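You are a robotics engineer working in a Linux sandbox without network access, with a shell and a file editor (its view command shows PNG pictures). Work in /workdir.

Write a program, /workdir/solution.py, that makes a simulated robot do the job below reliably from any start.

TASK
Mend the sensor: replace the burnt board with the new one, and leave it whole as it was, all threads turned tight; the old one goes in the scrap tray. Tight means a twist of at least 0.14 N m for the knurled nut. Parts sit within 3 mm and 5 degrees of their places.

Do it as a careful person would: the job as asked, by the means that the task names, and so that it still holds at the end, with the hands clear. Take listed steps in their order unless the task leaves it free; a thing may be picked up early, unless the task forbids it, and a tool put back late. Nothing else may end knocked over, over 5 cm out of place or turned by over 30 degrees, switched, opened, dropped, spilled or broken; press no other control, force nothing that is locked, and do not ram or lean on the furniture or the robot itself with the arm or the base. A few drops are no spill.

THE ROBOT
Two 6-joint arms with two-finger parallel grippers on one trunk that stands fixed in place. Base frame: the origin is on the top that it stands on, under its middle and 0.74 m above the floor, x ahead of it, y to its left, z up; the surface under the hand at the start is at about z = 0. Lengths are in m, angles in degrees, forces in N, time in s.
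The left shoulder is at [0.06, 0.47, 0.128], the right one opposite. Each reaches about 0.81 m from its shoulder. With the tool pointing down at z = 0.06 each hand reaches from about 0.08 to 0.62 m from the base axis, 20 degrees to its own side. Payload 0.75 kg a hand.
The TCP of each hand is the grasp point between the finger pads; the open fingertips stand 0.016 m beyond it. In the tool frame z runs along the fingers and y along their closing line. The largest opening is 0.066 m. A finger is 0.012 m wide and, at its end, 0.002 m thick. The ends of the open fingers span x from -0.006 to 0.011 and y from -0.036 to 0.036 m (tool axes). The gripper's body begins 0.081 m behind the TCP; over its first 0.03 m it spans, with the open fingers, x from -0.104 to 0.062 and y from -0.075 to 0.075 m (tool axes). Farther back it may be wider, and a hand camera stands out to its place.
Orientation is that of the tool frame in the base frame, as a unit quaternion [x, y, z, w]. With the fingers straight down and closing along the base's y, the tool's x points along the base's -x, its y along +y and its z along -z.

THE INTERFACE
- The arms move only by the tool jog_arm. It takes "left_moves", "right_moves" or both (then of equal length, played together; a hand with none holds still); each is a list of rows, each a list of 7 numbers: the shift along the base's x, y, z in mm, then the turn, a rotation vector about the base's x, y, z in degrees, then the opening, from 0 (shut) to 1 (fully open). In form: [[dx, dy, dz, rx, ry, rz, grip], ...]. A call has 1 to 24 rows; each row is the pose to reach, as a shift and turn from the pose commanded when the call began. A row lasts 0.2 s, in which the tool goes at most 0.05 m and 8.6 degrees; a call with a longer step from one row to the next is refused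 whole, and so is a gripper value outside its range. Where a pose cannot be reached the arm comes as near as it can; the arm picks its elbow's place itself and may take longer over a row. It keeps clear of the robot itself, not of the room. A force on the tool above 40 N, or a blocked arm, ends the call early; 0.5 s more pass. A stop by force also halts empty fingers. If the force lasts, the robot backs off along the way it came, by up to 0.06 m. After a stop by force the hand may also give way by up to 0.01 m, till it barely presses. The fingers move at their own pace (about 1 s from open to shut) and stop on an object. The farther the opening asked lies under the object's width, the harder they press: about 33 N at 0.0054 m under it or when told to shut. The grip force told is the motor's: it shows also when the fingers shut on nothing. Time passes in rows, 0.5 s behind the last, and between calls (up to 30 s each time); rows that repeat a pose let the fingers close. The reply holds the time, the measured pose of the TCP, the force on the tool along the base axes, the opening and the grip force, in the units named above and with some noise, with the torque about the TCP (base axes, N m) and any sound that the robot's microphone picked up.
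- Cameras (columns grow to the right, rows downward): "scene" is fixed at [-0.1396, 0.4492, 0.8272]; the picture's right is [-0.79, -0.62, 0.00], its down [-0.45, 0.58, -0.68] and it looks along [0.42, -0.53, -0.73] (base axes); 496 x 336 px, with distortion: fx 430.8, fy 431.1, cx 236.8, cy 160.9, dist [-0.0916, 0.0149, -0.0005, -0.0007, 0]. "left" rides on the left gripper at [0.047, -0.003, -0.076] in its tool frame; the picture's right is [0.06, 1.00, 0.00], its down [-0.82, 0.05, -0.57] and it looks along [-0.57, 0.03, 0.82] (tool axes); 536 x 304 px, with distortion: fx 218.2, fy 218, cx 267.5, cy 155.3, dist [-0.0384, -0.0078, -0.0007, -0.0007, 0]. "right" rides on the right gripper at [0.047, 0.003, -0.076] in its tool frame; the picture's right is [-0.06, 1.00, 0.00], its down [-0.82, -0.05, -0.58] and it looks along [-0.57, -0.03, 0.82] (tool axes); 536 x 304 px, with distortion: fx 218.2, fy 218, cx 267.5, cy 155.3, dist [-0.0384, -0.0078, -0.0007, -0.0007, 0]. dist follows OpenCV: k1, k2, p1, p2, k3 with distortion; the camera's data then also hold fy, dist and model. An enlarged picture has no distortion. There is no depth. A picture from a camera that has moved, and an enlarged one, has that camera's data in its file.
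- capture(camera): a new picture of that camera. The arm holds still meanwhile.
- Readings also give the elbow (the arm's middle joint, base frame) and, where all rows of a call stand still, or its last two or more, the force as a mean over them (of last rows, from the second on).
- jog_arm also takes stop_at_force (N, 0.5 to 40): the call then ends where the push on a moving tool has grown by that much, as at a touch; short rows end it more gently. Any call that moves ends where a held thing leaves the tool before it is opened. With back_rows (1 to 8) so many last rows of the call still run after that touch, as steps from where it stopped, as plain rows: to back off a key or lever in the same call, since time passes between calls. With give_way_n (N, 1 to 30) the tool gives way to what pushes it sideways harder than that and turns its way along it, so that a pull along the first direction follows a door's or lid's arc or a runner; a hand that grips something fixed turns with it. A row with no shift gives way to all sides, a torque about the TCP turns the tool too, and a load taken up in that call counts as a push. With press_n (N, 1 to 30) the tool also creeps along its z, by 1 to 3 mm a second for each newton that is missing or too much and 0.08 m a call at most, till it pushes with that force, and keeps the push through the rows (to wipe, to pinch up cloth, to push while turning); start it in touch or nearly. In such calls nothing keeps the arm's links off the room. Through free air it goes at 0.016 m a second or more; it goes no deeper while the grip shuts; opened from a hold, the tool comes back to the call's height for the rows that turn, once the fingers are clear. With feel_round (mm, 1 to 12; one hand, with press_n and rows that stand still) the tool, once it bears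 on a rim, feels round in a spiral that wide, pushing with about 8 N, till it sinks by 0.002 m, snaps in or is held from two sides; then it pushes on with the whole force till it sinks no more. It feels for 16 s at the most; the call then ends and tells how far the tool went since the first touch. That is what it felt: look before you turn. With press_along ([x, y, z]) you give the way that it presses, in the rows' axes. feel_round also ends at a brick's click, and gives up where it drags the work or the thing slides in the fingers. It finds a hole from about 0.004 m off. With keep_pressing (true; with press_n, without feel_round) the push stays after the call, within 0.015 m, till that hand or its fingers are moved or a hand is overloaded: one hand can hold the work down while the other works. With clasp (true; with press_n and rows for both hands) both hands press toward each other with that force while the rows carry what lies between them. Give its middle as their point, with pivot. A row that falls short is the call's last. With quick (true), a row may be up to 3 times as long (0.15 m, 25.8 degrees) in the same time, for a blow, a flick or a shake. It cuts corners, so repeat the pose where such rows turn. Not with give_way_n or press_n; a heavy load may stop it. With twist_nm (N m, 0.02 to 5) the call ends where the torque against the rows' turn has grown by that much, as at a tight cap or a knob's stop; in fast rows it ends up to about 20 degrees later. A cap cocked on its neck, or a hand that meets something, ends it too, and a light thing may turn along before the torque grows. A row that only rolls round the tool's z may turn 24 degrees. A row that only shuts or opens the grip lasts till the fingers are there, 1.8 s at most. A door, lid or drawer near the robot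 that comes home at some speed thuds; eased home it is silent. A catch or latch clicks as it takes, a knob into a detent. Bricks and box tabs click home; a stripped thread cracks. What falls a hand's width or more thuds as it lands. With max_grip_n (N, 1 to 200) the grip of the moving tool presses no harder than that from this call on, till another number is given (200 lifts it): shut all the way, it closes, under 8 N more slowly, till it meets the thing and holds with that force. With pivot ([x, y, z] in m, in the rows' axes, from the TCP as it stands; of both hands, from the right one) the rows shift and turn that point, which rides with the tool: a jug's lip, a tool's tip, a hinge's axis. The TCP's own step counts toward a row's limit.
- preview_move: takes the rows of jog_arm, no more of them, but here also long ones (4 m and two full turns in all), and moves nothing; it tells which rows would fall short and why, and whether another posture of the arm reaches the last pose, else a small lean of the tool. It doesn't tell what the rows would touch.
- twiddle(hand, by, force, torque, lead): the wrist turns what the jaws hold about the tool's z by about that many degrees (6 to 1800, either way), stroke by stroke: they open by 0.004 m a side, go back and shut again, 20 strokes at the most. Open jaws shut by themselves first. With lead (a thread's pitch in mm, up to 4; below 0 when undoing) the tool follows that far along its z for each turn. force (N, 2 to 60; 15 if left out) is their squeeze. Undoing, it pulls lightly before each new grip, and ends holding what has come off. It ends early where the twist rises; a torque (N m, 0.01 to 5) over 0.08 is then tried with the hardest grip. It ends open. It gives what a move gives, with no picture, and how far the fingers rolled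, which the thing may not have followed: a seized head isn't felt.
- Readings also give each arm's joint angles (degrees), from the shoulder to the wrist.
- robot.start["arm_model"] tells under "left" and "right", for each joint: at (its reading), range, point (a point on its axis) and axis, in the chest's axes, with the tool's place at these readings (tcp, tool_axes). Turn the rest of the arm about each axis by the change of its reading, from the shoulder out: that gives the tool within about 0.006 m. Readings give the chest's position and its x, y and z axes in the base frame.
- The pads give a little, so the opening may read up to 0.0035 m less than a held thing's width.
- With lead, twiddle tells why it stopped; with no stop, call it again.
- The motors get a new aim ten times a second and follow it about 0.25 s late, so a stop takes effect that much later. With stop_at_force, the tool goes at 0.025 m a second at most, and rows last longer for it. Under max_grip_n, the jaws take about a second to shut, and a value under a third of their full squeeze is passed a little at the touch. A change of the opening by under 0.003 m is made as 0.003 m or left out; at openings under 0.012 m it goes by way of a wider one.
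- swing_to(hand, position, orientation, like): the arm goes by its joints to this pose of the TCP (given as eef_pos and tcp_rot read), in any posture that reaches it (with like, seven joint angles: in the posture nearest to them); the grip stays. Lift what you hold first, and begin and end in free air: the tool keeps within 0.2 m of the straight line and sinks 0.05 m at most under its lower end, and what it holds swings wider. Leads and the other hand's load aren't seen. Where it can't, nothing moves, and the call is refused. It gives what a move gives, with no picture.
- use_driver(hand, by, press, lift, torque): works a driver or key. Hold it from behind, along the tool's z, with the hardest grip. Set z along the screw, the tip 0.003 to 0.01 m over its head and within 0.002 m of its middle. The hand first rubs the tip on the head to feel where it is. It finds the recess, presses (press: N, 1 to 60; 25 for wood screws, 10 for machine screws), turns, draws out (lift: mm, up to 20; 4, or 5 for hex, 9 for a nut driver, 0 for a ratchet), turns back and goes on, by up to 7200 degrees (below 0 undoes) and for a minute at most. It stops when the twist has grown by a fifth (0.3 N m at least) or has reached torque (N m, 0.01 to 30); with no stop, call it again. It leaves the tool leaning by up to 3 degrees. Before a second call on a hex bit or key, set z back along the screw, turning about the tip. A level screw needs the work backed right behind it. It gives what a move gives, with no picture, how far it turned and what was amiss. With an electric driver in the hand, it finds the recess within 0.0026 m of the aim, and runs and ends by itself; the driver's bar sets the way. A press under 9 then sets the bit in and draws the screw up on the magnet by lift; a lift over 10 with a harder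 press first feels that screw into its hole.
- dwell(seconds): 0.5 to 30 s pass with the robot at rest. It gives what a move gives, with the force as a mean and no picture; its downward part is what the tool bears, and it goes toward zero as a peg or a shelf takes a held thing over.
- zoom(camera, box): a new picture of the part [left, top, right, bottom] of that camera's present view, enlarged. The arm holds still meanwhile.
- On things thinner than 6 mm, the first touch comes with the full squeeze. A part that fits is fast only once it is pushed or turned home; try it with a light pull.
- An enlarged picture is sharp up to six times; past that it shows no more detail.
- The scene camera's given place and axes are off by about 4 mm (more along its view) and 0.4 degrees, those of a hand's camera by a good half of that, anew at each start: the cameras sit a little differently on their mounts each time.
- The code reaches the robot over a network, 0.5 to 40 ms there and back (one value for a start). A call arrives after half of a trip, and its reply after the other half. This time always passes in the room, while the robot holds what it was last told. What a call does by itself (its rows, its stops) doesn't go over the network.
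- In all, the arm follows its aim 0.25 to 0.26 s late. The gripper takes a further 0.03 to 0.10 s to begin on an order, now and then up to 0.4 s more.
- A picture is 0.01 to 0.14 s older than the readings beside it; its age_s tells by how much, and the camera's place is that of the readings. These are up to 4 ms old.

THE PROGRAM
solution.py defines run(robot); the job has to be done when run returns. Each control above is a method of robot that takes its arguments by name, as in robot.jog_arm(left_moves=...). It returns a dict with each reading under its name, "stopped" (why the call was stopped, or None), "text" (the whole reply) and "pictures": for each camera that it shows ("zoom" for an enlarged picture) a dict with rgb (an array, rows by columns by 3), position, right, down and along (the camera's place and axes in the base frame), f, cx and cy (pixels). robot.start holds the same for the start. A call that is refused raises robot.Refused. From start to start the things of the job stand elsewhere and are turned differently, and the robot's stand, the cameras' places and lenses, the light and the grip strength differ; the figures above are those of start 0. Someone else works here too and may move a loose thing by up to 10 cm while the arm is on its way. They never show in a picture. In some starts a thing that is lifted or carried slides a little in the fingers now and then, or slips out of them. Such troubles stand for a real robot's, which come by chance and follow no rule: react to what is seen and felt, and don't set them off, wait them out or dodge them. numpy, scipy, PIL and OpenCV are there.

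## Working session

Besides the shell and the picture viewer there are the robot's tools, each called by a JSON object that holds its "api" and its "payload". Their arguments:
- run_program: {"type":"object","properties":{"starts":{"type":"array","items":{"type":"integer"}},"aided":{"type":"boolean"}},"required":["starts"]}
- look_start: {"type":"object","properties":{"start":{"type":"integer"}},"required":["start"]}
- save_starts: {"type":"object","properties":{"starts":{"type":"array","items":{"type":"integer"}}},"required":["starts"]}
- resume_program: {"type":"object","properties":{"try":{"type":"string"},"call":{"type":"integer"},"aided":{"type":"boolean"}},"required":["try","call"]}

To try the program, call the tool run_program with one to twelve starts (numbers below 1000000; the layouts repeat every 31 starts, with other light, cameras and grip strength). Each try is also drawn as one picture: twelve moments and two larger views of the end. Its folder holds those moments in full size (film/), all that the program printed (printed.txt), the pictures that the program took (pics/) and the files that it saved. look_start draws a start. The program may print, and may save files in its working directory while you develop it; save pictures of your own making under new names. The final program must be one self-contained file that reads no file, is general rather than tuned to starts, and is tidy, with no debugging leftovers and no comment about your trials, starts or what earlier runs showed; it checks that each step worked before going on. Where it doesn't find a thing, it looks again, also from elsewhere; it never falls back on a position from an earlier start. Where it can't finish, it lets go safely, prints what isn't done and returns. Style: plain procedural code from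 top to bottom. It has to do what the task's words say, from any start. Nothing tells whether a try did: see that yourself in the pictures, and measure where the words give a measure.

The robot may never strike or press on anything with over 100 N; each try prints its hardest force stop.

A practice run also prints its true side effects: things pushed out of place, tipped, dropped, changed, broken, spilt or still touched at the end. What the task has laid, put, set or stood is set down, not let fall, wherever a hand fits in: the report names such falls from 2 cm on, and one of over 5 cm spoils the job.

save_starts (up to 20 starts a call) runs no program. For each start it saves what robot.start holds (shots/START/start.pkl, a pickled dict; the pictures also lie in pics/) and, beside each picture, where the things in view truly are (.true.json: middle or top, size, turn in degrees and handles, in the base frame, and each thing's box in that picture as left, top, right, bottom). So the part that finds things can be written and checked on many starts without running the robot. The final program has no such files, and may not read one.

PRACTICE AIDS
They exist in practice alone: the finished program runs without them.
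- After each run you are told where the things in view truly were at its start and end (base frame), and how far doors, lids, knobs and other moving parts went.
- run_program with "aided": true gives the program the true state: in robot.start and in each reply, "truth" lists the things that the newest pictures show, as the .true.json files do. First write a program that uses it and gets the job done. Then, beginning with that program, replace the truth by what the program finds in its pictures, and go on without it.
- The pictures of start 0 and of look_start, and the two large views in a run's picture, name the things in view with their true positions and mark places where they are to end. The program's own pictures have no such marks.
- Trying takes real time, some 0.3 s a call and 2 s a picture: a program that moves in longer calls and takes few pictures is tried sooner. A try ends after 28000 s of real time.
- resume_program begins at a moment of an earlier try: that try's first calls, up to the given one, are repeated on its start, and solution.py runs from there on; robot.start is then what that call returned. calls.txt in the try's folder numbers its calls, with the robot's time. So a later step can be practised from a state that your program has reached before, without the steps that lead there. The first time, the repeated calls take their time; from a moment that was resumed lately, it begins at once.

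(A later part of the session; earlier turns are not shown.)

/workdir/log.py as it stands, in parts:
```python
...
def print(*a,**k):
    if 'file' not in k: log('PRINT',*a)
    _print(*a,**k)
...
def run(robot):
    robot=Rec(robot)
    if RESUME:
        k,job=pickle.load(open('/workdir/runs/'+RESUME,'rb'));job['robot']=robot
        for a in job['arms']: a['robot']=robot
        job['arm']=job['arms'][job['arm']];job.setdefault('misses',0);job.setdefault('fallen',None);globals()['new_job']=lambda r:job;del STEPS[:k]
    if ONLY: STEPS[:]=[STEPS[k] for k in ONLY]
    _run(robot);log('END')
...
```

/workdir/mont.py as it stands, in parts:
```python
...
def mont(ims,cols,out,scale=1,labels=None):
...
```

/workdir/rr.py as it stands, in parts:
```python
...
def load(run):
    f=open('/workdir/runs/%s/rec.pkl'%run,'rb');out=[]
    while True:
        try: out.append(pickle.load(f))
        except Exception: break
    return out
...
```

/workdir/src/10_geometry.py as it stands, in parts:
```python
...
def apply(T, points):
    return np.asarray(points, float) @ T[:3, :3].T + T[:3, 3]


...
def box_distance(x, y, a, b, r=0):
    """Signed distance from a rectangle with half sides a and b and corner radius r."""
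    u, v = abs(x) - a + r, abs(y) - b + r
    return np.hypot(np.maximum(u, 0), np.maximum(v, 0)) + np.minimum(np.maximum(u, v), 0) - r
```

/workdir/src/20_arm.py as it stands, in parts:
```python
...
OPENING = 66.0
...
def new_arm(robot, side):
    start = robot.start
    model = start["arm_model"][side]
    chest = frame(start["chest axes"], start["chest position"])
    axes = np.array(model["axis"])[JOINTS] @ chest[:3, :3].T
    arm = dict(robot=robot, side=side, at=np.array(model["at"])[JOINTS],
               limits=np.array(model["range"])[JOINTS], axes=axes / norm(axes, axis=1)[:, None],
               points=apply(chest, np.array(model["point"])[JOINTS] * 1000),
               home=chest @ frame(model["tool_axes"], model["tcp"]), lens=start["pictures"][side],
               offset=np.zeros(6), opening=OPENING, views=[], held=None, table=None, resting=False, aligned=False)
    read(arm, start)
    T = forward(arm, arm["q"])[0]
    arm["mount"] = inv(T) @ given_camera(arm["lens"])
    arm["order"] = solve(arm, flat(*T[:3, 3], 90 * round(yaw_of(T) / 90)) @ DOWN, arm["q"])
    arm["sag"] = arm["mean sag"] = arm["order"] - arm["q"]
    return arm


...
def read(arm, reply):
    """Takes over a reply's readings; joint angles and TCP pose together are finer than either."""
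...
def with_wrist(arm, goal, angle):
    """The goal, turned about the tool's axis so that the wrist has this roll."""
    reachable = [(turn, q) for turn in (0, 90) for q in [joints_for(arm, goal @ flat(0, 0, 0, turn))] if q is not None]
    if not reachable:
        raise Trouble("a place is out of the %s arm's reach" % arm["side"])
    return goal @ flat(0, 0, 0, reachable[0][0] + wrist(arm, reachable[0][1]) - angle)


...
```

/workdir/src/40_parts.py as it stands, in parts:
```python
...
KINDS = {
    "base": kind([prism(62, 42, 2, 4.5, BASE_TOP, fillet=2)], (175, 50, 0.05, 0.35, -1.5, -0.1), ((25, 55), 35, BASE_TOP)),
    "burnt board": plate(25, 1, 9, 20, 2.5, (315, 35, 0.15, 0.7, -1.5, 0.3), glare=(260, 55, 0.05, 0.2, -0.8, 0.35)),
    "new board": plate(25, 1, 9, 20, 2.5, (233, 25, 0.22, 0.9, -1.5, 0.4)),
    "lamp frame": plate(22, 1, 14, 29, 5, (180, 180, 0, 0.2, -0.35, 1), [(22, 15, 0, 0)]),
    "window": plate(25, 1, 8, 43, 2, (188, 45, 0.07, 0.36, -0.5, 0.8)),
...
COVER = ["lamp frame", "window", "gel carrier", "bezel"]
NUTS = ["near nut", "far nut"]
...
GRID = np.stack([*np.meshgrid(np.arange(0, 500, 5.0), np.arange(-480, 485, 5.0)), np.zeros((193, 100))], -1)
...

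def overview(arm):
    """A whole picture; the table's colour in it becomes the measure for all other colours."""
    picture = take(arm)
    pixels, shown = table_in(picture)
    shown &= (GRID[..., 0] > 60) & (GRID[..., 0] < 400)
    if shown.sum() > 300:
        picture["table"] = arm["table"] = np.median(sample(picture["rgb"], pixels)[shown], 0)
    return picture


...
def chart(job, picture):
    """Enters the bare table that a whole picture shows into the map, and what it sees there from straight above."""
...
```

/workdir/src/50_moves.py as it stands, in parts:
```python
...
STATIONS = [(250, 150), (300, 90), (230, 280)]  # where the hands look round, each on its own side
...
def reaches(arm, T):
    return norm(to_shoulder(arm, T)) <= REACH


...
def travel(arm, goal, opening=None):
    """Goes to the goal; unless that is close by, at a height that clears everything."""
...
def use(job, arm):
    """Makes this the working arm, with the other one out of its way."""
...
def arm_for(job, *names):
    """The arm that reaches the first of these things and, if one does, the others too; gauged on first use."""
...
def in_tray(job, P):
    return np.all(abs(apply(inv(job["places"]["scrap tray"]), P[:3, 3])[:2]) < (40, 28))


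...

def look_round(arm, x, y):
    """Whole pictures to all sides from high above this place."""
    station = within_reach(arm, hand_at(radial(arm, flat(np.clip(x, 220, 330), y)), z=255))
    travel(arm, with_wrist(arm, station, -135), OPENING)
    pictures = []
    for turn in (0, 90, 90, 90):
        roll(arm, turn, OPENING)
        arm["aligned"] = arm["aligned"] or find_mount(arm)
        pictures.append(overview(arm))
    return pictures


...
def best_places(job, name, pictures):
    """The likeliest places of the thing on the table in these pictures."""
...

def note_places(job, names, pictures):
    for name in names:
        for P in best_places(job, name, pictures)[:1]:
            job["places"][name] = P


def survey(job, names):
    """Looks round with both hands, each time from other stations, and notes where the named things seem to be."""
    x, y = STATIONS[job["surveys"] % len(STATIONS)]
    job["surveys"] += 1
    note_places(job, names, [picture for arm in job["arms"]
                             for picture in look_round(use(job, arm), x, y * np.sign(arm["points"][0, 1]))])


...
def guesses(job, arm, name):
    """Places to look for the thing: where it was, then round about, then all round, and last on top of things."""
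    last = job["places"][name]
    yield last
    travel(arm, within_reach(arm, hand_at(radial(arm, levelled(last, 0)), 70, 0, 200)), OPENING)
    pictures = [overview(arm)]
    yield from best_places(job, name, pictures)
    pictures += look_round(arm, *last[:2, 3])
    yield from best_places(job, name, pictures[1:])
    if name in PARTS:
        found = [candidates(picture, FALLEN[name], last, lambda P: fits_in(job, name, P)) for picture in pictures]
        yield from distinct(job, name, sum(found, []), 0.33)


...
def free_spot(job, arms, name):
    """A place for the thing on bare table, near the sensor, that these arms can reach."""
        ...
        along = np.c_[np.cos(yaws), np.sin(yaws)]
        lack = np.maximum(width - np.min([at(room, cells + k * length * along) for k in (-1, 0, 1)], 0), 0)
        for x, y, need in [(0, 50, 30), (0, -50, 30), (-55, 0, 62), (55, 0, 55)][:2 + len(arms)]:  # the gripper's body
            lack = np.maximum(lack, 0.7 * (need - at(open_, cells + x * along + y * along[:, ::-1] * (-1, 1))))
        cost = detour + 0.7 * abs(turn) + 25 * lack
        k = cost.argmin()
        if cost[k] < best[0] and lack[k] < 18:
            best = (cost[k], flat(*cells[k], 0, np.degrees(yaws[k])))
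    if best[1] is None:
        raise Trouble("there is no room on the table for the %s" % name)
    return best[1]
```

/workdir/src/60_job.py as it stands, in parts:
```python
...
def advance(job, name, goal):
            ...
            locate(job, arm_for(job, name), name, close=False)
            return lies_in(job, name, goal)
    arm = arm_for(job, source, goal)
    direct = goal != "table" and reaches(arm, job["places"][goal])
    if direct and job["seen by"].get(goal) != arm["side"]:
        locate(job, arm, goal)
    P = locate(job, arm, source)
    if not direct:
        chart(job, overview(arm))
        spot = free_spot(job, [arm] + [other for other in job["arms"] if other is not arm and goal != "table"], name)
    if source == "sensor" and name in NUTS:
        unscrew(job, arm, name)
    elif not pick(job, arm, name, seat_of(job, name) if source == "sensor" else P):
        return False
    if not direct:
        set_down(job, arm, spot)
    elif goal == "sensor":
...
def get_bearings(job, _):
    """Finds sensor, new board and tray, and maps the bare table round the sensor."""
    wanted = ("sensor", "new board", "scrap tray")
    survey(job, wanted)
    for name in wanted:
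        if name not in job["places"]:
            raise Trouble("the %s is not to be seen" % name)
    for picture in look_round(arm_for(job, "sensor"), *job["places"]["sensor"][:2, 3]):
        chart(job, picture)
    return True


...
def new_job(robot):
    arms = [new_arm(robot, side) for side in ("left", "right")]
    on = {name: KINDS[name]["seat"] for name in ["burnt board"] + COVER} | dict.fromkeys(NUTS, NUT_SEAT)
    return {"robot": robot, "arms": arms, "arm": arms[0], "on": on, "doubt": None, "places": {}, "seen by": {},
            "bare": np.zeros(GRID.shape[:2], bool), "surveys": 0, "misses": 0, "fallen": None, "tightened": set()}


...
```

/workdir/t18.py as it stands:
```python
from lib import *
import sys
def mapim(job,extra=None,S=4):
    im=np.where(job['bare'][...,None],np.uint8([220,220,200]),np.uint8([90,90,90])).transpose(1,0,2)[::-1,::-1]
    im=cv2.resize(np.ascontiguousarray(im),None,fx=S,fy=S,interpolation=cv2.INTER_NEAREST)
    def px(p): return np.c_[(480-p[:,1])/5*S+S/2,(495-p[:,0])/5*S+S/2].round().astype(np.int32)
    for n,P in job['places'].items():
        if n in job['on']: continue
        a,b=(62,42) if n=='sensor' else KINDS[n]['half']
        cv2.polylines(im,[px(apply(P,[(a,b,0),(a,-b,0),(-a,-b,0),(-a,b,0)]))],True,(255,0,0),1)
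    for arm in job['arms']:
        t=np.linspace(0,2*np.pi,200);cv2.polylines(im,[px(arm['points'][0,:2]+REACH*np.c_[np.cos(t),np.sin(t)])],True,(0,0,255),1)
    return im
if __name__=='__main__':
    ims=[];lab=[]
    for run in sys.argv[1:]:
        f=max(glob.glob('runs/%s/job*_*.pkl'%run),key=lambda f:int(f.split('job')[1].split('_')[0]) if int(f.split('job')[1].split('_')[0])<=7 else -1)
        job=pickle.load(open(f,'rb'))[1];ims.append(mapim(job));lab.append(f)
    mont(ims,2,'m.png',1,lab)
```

View /workdir/m.png

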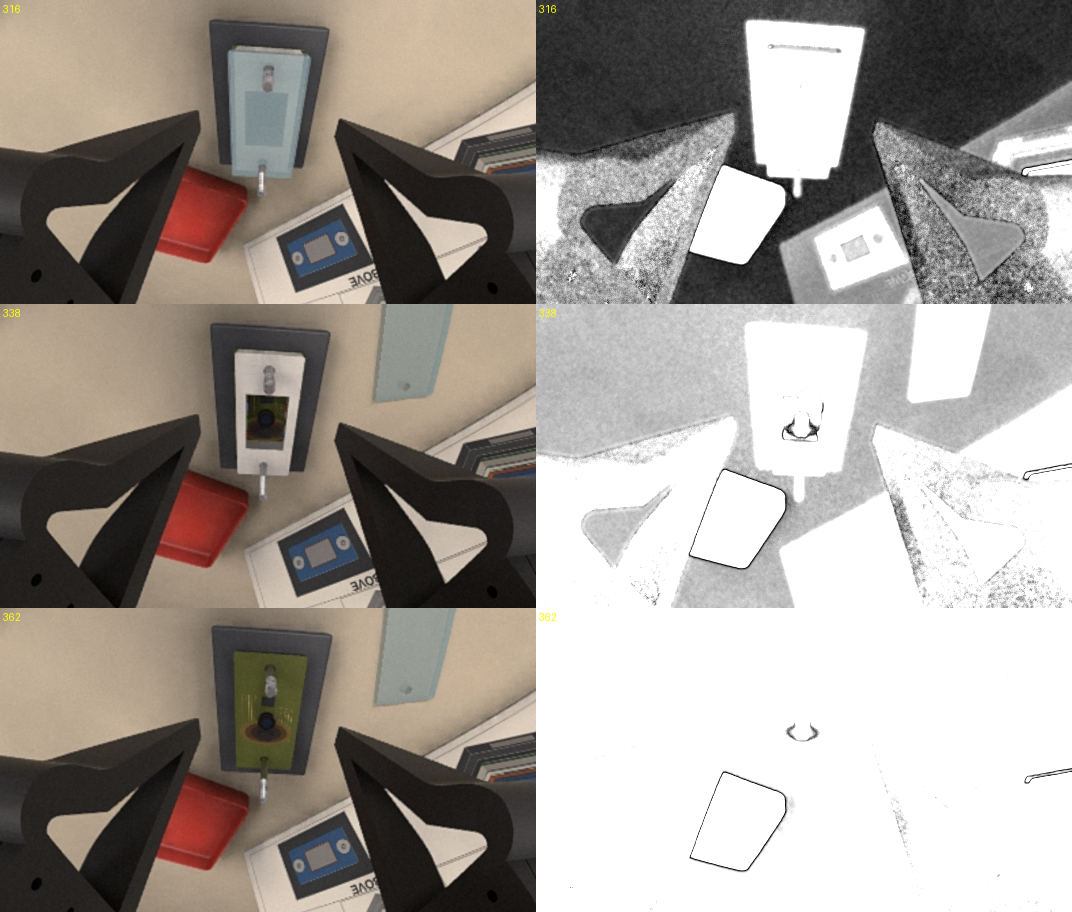

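```bash
cd /workdir && python3 - <<'E'
import re
def sub(p,pairs):
    s=open(p).read()
    for old,new in pairs:
        assert old in s,old
        s=s.replace(old,new)
    open(p,'w').write(s)
sub('src/40_parts.py',[('def overview(arm):','def overview(job, arm):'),
('''    if shown.sum() > 300:
''','''    if (shown & job["bare"]).sum() > 300:
        shown &= job["bare"]
    if shown.sum() > 300:
''')])
sub('src/50_moves.py',[('def look_round(arm, x, y):','def look_round(job, arm, x, y, count=6):'),
('''    travel(arm, with_wrist(arm, station, -135), OPENING)
    pictures = []
    for turn in (0, 90, 90, 90):
''','''    travel(arm, with_wrist(arm, station, 180 / count - 180), OPENING)
    pictures = []
    for turn in [0] + [360 / count] * (count - 1):
'''),
('pictures.append(overview(arm))','pictures.append(overview(job, arm))'),
('pictures = [overview(arm)]','pictures = [overview(job, arm)]'),
('look_round(use(job, arm), x, y * np.sign(arm["points"][0, 1]))])','look_round(job, use(job, arm), x, y * np.sign(arm["points"][0, 1]), 4)])'),
('look_round(arm, *last[:2, 3])','look_round(job, arm, *last[:2, 3])'),
('''    if best[1] is None:
''','''    if best[1] is None:
        if not arms[0]["held"]:
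            map_table(job, arms[0], *next_station(job, arms[0]))
'''),
('''def survey(job, names):
    """Looks round with both hands, each time from other stations, and notes where the named things seem to be."""
    x, y = STATIONS[job["surveys"] % len(STATIONS)]
    job["surveys"] += 1
    note_places(job, names, [picture for arm in job["arms"]
                             for picture in look_round(job, use(job, arm), x, y * np.sign(arm["points"][0, 1]), 4)])
''','''def next_station(arm):
    x, y = STATIONS[arm["surveys"] % len(STATIONS)]
    arm["surveys"] += 1
    return x, y * np.sign(arm["points"][0, 1])


def survey(job, names):
    """Looks round with both hands, each time from other stations, and notes where the named things seem to be."""
    pictures = [picture for arm in job["arms"] for picture in look_round(job, use(job, arm), *next_station(arm), 4)]
    for name in names:
        for P in best_places(job, name, pictures)[:1]:
            job["places"][name] = P


def map_table(job, arm, x, y):
    for picture in look_round(job, arm, x, y):
        chart(job, picture)
'''),
('next_station(job, arms[0])','next_station(arms[0])'),
('''def note_places(job, names, pictures):
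    for name in names:
        for P in best_places(job, name, pictures)[:1]:
            job["places"][name] = P


''','')])
sub('src/60_job.py',[('chart(job, overview(arm))','chart(job, overview(job, arm))'),
('''    for picture in look_round(arm_for(job, "sensor"), *job["places"]["sensor"][:2, 3]):
        chart(job, picture)
''','''    map_table(job, arm_for(job, "sensor"), *job["places"]["sensor"][:2, 3])
'''),
('"surveys": 0, ','')])
sub('src/20_arm.py',[('resting=False, aligned=False)','resting=False, aligned=False,\n               surveys=0)')])
s=open('log.py').read().replace("for a in job['arms']: a['robot']=robot","for a in job['arms']: a['robot']=robot;a.setdefault('surveys',1)");open('log.py','w').write(s)
E
cat > t20.py <<'E'
from t18 import *
import copy
seen={}
for f in sorted(glob.glob('runs/0[2-9]*/job1_*.pkl')):
    run=f.split('/')[1];n=int(run.split('start')[1])
    if int(run[:3])>=21: seen[n%31]=f
ims=[];lab=[]
for n,f in sorted(seen.items()):
    job=pickle.load(open(f,'rb'))[1]
    if len(sys.argv)<2:
        fill=(GRID[...,0]>40)&(GRID[...,0]<250)&(abs(GRID[...,1])<380)&(norm(GRID,axis=-1)>70)
        for o,P in job['places'].items():
            l=apply(inv(P),GRID);fill&=box_distance(l[...,0],l[...,1],*((62,42) if o=='sensor' else KINDS[o]['half']))>12
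        job['bare']|=fill
    arm=job['arms'][[bool(a['views']) for a in job['arms']].index(True)];other=[a for a in job['arms'] if a is not arm][0];arm['held']=other['held']=1;out=[]
    try:
        for name in NUTS+COVER[::-1]:
            job['places'][name]=P=free_spot(job,[arm],name);job['on'].pop(name);out.append('(%d %d)'%tuple(P[:2,3]))
        if not reaches(arm,job['places']['scrap tray']):
            job['places']['burnt board']=P=free_spot(job,[arm,other],'burnt board');job['on'].pop('burnt board');out.append('burnt(%d %d)'%tuple(P[:2,3]))
        elif not reaches(arm,job['places']['new board']):
            job['places']['new board']=P=free_spot(job,[other,arm],'new board');out.append('new(%d %d)'%tuple(P[:2,3]))
    except Trouble as e: out.append(str(e))
    print(n,arm['side'],*out);ims.append(cv2.resize(mapim(job),None,fx=.52,fy=.52,interpolation=cv2.INTER_AREA));lab.append(n)
mont(ims,4,'m.png',1,lab)
E
python3 t20.py
```

```text
0 left (120 140) (300 70) (220 210) (120 230) (360 60) (250 340) burnt(260 -20)Traceback (most recent call last):
  File "/workdir/t20.py", line 13, in <module>
    l=apply(inv(P),GRID);fill&=box_distance(l[...,0],l[...,1],*((62,42) if o=='sensor' else KINDS[o]['half']))>12
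                                                                                            ~~~~~^^^
KeyError: 'relay'
```

View /workdir/m.png

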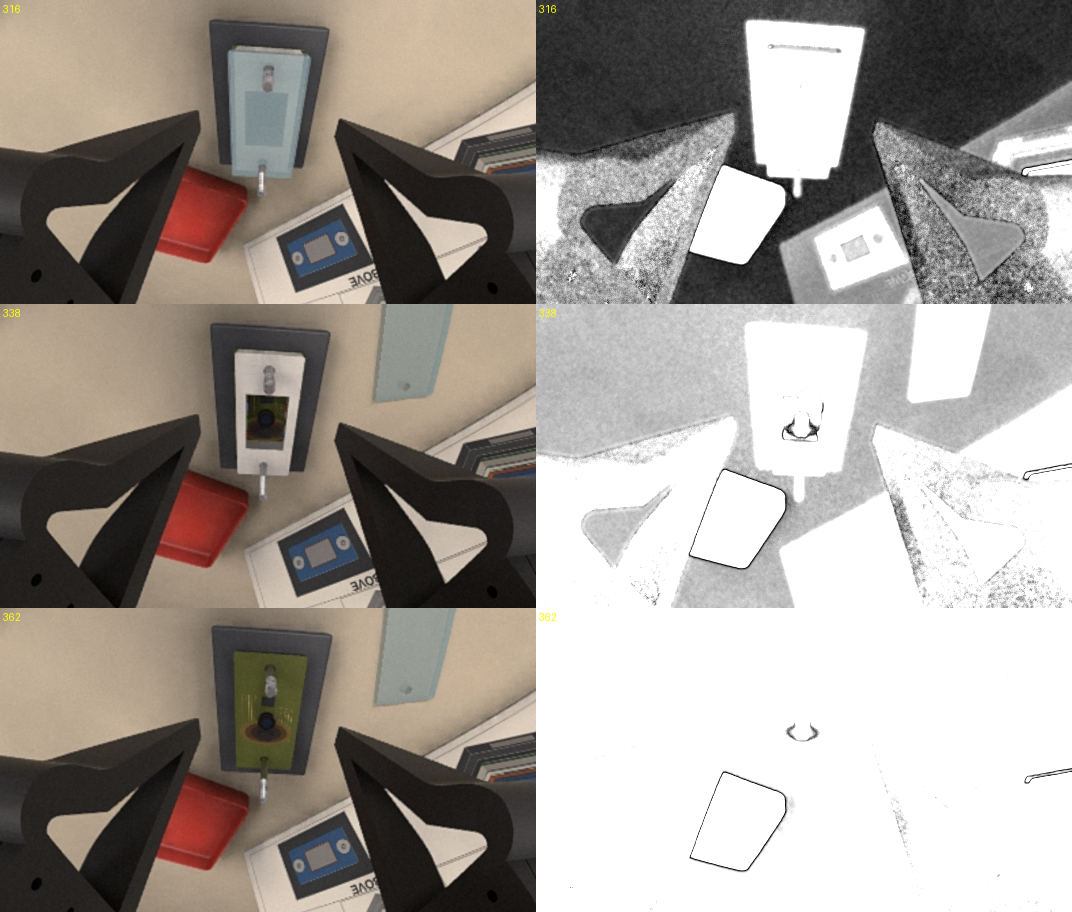

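```bash
cd /workdir && wc -l src/*.py && cat t20.py && cat mk.sh
```

```text
   76 src/10_geometry.py
  231 src/20_arm.py
  304 src/30_vision.py
  179 src/40_parts.py
  379 src/50_moves.py
  364 src/60_job.py
   18 src/90_run.py
 1551 total
from t18 import *
import copy
seen={}
for f in sorted(glob.glob('runs/0[2-9]*/job1_*.pkl')):
    run=f.split('/')[1];n=int(run.split('start')[1])
    if int(run[:3])>=21: seen[n%31]=f
ims=[];lab=[]
for n,f in sorted(seen.items()):
    job=pickle.load(open(f,'rb'))[1]
    if len(sys.argv)<2:
        fill=(GRID[...,0]>40)&(GRID[...,0]<250)&(abs(GRID[...,1])<380)&(norm(GRID,axis=-1)>70)
        for o,P in job['places'].items():
            l=apply(inv(P),GRID);fill&=box_distance(l[...,0],l[...,1],*((62,42) if o=='sensor' else KINDS[o]['half']))>12
        job['bare']|=fill
    arm=job['arms'][[bool(a['views']) for a in job['arms']].index(True)];other=[a for a in job['arms'] if a is not arm][0];arm['held']=other['held']=1;out=[]
    try:
        for name in NUTS+COVER[::-1]:
            job['places'][name]=P=free_spot(job,[arm],name);job['on'].pop(name);out.append('(%d %d)'%tuple(P[:2,3]))
        if not reaches(arm,job['places']['scrap tray']):
            job['places']['burnt board']=P=free_spot(job,[arm,other],'burnt board');job['on'].pop('burnt board');out.append('burnt(%d %d)'%tuple(P[:2,3]))
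        elif not reaches(arm,job['places']['new board']):
            job['places']['new board']=P=free_spot(job,[other,arm],'new board');out.append('new(%d %d)'%tuple(P[:2,3]))
    except Trouble as e: out.append(str(e))
    print(n,arm['side'],*out);ims.append(cv2.resize(mapim(job),None,fx=.52,fy=.52,interpolation=cv2.INTER_AREA));lab.append(n)
mont(ims,4,'m.png',1,lab)
#!/bin/bash
# usage: mk.sh [RESUME] [ONLY]
cd /workdir; (cat src/*.py dev.py; echo "RESUME=${1:-None};ONLY=${2:-None}"; cat log.py) > solution.py; python3 -m py_compile solution.py && echo ok
```

```bash
cd /workdir && cat src/10_geometry.py src/20_arm.py
```

```text
import cv2
import numpy as np
from numpy.linalg import inv, norm
from scipy import ndimage
from scipy.optimize import least_squares
from scipy.spatial.transform import Rotation


class Trouble(Exception):
    """A step that could not be brought about."""


class Slip(Trouble):
    """The held thing has left the fingers."""


# ---------------------------------------------------------------- poses

def pose(shift=(0, 0, 0), turn=(0, 0, 0)):
    T = np.eye(4)
    T[:3, :3] = Rotation.from_rotvec(np.array(turn, float), degrees=True).as_matrix()
    T[:3, 3] = shift
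    return T


def frame(axes, metres):
    """The pose with these three axes and this origin."""
    u, _, v = np.linalg.svd(np.array(axes, float).T)
    T = pose(np.array(metres) * 1000)
    T[:3, :3] = u @ v
    return T


def flat(x, y, z=0, yaw=0):
    return pose((x, y, z), (0, 0, yaw))


def turn_of(T):
    return Rotation.from_matrix(T[:3, :3]).as_rotvec(degrees=True)


def yaw_of(T):
    return np.degrees(np.arctan2(T[1, 0], T[0, 0]))


def tilt_of(T):
    return np.degrees(np.arccos(np.clip(T[2, 2], -1, 1)))


def levelled(T, z=None):
    return flat(T[0, 3], T[1, 3], T[2, 3] if z is None else z, yaw_of(T))


def raised(T, dz):
    return pose((0, 0, dz)) @ T


def gap(A, B):
    """Shift and turn that lead from pose A to pose B, in the common axes."""
    return np.r_[B[:3, 3] - A[:3, 3], turn_of(B @ inv(A))]


def apply(T, points):
    return np.asarray(points, float) @ T[:3, :3].T + T[:3, 3]


def wrap(angle, period=360):
    return (angle + period / 2) % period - period / 2


def box_distance(x, y, a, b, r=0):
    """Signed distance from a rectangle with half sides a and b and corner radius r."""
    u, v = abs(x) - a + r, abs(y) - b + r
    return np.hypot(np.maximum(u, 0), np.maximum(v, 0)) + np.minimum(np.maximum(u, v), 0) - r


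# ---------------------------------------------------------------- the arms

JOINTS = [0, 1, 3, 4, 5, 6]
SHOULDER = np.array([0, 1, 0, 0, 0, 0])
FRICTION = np.array([0.11, 0.65, 0.41, 0.16, 0.18, 0.17])  # how far a moving joint trails its order
YIELD = 0.0126  # degrees by which shoulder and elbow give, for each newton and each mm a degree of lever
OPENING = 66.0
TIP = 16.0  # from the TCP to the fingertips
DOWN = pose(turn=(180, 0, 0))


def new_arm(robot, side):
    start = robot.start
    model = start["arm_model"][side]
    chest = frame(start["chest axes"], start["chest position"])
    axes = np.array(model["axis"])[JOINTS] @ chest[:3, :3].T
    arm = dict(robot=robot, side=side, at=np.array(model["at"])[JOINTS],
               limits=np.array(model["range"])[JOINTS], axes=axes / norm(axes, axis=1)[:, None],
               points=apply(chest, np.array(model["point"])[JOINTS] * 1000),
               home=chest @ frame(model["tool_axes"], model["tcp"]), lens=start["pictures"][side],
               offset=np.zeros(6), opening=OPENING, views=[], held=None, table=None, resting=False, aligned=False,
               surveys=0)
    read(arm, start)
    T = forward(arm, arm["q"])[0]
    arm["mount"] = inv(T) @ given_camera(arm["lens"])
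    arm["order"] = solve(arm, flat(*T[:3, 3], 90 * round(yaw_of(T) / 90)) @ DOWN, arm["q"])
    arm["sag"] = arm["mean sag"] = arm["order"] - arm["q"]
    return arm


def forward(arm, q):
    """Tool pose and Jacobian at joint angles q."""
    T, points, axes = np.eye(4), [], []
    for point, axis, angle in zip(arm["points"], arm["axes"], np.radians(q - arm["at"])):
        points.append(T[:3, :3] @ point + T[:3, 3])
        axes.append(T[:3, :3] @ axis)
        step = np.eye(4)
        step[:3, :3] = cv2.Rodrigues(axis * angle)[0]
        step[:3, 3] = point - step[:3, :3] @ point
        T = T @ step
    T = T @ arm["home"]
    return T, np.vstack([np.radians(np.cross(axes, T[:3, 3] - np.array(points))).T, np.array(axes).T])


def solve(arm, goal, q):
    for _ in range(25):
        T, J = forward(arm, q)
        miss = gap(T, goal)
        if norm(miss) < 0.005:
            return q
        step = np.linalg.solve(J.T @ J + 1e-4 * np.eye(6), J.T @ miss)
        q = q + step * min(1, 15 / abs(step).max())
    return None


def joints_for(arm, goal):
    """The joint readings at which the tool truly has this pose; None if it is out of reach."""
    q = arm["at"].copy()
    out = goal[:2, 3] - arm["points"][0, :2]
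    was = arm["home"][:2, 3] - arm["points"][0, :2]
    swing = wrap(np.degrees(np.arctan2(out[1], out[0]) - np.arctan2(was[1], was[0])))
    q[0] += swing * np.sign(arm["axes"][0, 2])
    q[5] += wrap(yaw_of(goal) - yaw_of(arm["home"]) - swing) * np.sign(arm["axes"][5, 2])
    q = solve(arm, goal, q)
    if q is None:
        return None
    q = q - arm["offset"]
    q[5] = wrap(q[5])
    return q if np.all((q > arm["limits"][:, 0] + 3) & (q < arm["limits"][:, 1] - 3)) else None


def read(arm, reply):
    """Takes over a reply's readings; joint angles and TCP pose together are finer than either."""
    side = arm["side"]
    q = np.array(reply[side + "_joint angles"])[JOINTS]
    T, J = forward(arm, q)
    told = frame(Rotation.from_quat(reply[side + "_tcp_rot"]).as_matrix().T, reply[side + "_eef_pos"])
    arm["q"] = q + np.linalg.solve(J.T @ J + 4 * np.eye(6), J.T @ gap(T, told))
    arm["width"] = reply[side + "_grip_width"] * 1000
    arm["force"] = np.array(reply[side + "_wrist_force"])
    arm["reply"] = reply


def tool(arm):
    return forward(arm, arm["q"] + arm["offset"])[0]


def camera(arm):
    return tool(arm) @ arm["mount"]


def slack(arm):
    """How far the order to each joint leads it; within FRICTION, the joint stays where it is."""
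    return arm["order"] - arm["sag"] - arm["q"]


def play(arm, orders, opening=None, **options):
    """Gives the joints these orders in turn, as rows of jog_arm. Returns why it was stopped, if so."""
    opening = arm["opening"] = arm["opening"] if opening is None else opening
    path, last = [], arm["order"]
    for order in orders:
        change = gap(forward(arm, last)[0], forward(arm, order)[0])
        rolling = not np.any((order - last)[:5])
        count = int(abs(order - last)[5] / 23.5 if rolling else max(norm(change[:3]) / 45, norm(change[3:]) / 8)) + 1
        path += [last + (order - last) * (k + 1) / count for k in range(count)]
        last = order
    for first in range(0, len(path), 24):
        begin = forward(arm, arm["order"])[0]
        rows = [[*gap(begin, forward(arm, order)[0]).tolist(), opening / OPENING] for order in path[first:first + 24]]
        read(arm, arm["robot"].jog_arm(**{arm["side"] + "_moves": rows}, **options))
        stopped, held = arm["reply"]["stopped"], arm["held"]
        arm["order"] = path[first + len(rows) - 1]
        if stopped or "out of reach" in arm["reply"]["text"]:
            stopped = stopped or ("out of reach" if abs(slack(arm)).max() > 5 else None)
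            arm["order"] = arm["q"] + arm["mean sag"]
        if held and arm["width"] < held["width"] - 5:
            arm["held"] = None
            raise Slip("the %s slipped from the fingers" % held["name"])
        if stopped:
            return stopped
    return None


def learn_sag(arm, before):
    """After a move through free air, each joint that moved trails its order by its friction."""
    moved = arm["q"] - before
    lead = np.where(abs(moved) > 0.4, np.sign(moved) * FRICTION, np.clip(slack(arm), -1.5 * FRICTION, 1.5 * FRICTION))
    arm["sag"] = np.where((np.arange(6) < 3) | (abs(moved) > 1) | (abs(slack(arm)) > 0.5),
                          arm["order"] - arm["q"] - lead, arm["sag"])
    arm["mean sag"] = 0.9 * arm["mean sag"] + 0.1 * arm["sag"]


def go(arm, goal, step=35.0, opening=None, free=True, **options):
    """Takes the tool along a straight line to the goal, by so many mm a row, leading each joint by its friction."""
    begin, end = arm["q"], joints_for(arm, goal)
    if end is None:
        raise Trouble("a place is out of the %s arm's reach" % arm["side"])
    origin = tool(arm)
    way = goal[:3, 3] - origin[:3, 3]
    swing = max(norm(turn_of(goal @ inv(origin))), abs(end - begin)[5] - abs(end - begin)[0])
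    count = int(1.15 * max(norm(way) / step, swing / min(6.5, step / 3))) + 1
    path = [begin]
    for share in np.arange(1, count + 1) / count:
        share -= 0.15 * np.sin(2 * np.pi * share) / (2 * np.pi)
        q = begin + share * (end - begin) + arm["offset"]
        T = forward(arm, q)[0]
        T[:3, 3] = origin[:3, 3] + share * way
        straight = solve(arm, T, q)
        path.append((q if straight is None else straight) - arm["offset"])
    lead, orders = np.clip(slack(arm), -FRICTION, FRICTION), []
    for k in range(count):
        lead = np.where(abs(path[k + 1] - path[k]) > 0.03 / count, np.sign(path[k + 1] - path[k]) * FRICTION, lead)
        orders += [q + arm["sag"] + lead for q in (path[k:k + 2] if k == 0 and step < 20 else path[k + 1:k + 2])]
    stopped = play(arm, orders, opening, **options)
    if free and not stopped:
        learn_sag(arm, path[max(0, count - 3)] if count > 3 else begin)
    return stopped


def settle(arm, goal, within=0.5, height=1.0, lean=0.8, tries=12):
    """Creeps to the goal, leaving the finest part to the wrist. Tells whether it got there."""
    scale = np.array([within, within, height, lean, lean, within])
    for attempt in range(tries + 1):
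        T, J = forward(arm, arm["q"] + arm["offset"])
        miss = gap(T, goal) / scale
        there = max(norm(miss[:2]), abs(miss[2]), norm(miss[3:5]), abs(miss[5])) < 1
        if there or attempt == tries:
            return there
        J = J / scale[:, None]
        used = np.ones(6, bool)
        for _ in range(2):
            move = np.linalg.solve((J * used).T @ (J * used) + np.diag([8, 8, 8, 1, 1, 1]), (J * used).T @ miss)
            used = abs(move) > 0.05
        way, before = np.where(abs(move) > 0.03, np.sign(move), 0), arm["q"]
        if play(arm, [arm["order"] + move + way * np.maximum(0.8 * FRICTION - way * slack(arm), 0)]):
            return False
        learn_sag(arm, before)


def swung_up(arm, goal, height):
    """The pose at this height over the goal from which the shoulder alone brings the tool there."""
    q = solve(arm, goal, arm["q"] + arm["offset"])
    if q is None:
        raise Trouble("a place is out of the %s arm's reach" % arm["side"])
    return forward(arm, q + SHOULDER * height / forward(arm, q)[1][2, 1])[0]


def swing_down(arm, level):
    """Lowers the tool by the shoulder alone: its way then doesn't depend on when the other joints break loose."""
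    sink = -forward(arm, arm["q"])[1][2, 1]
    begin = arm["order"] + SHOULDER * (np.sign(sink) * FRICTION - slack(arm))
    for _ in range(2):
        depth = tool(arm)[2, 3] - level
        if depth > 2:
            play(arm, [begin + SHOULDER * share * depth / sink for share in np.linspace(0, 1, 5)])
            begin = arm["order"]


def relax(arm):
    """Takes the strain off the joints, so that they don't creep."""
    play(arm, [arm["q"] + arm["sag"]])


def bear_down(arm, force):
    """Has shoulder and elbow press the tool down with about this force beyond their friction."""
    lever = -forward(arm, arm["q"])[1][2] * (0, 1, 1, 0, 0, 0)
    play(arm, [arm["q"] + arm["sag"] + np.sign(lever) * FRICTION + YIELD * force * lever])


def set_fingers(arm, opening, **options):
    play(arm, [arm["order"]] * 2, opening, **options)


def wrist(arm, q=None):
    """The wrist's roll; above zero is anticlockwise seen from above."""
    return (arm["q"] if q is None else q)[5] * np.sign(arm["axes"][5, 2])


def with_wrist(arm, goal, angle):
    """The goal, turned about the tool's axis so that the wrist has this roll."""
    reachable = [(turn, q) for turn in (0, 90) for q in [joints_for(arm, goal @ flat(0, 0, 0, turn))] if q is not None]
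    if not reachable:
        raise Trouble("a place is out of the %s arm's reach" % arm["side"])
    return goal @ flat(0, 0, 0, reachable[0][0] + wrist(arm, reachable[0][1]) - angle)


def roll(arm, angle, opening, step=23.0, **options):
    """Sets the fingers, then rolls the wrist alone by this angle."""
    count = int(abs(angle) / step) + 1
    change = np.array([0, 0, 0, 0, 0, angle * np.sign(arm["axes"][5, 2])])
    return play(arm, [arm["order"] + change * k / count for k in range(count + 1)], opening, **options)
```

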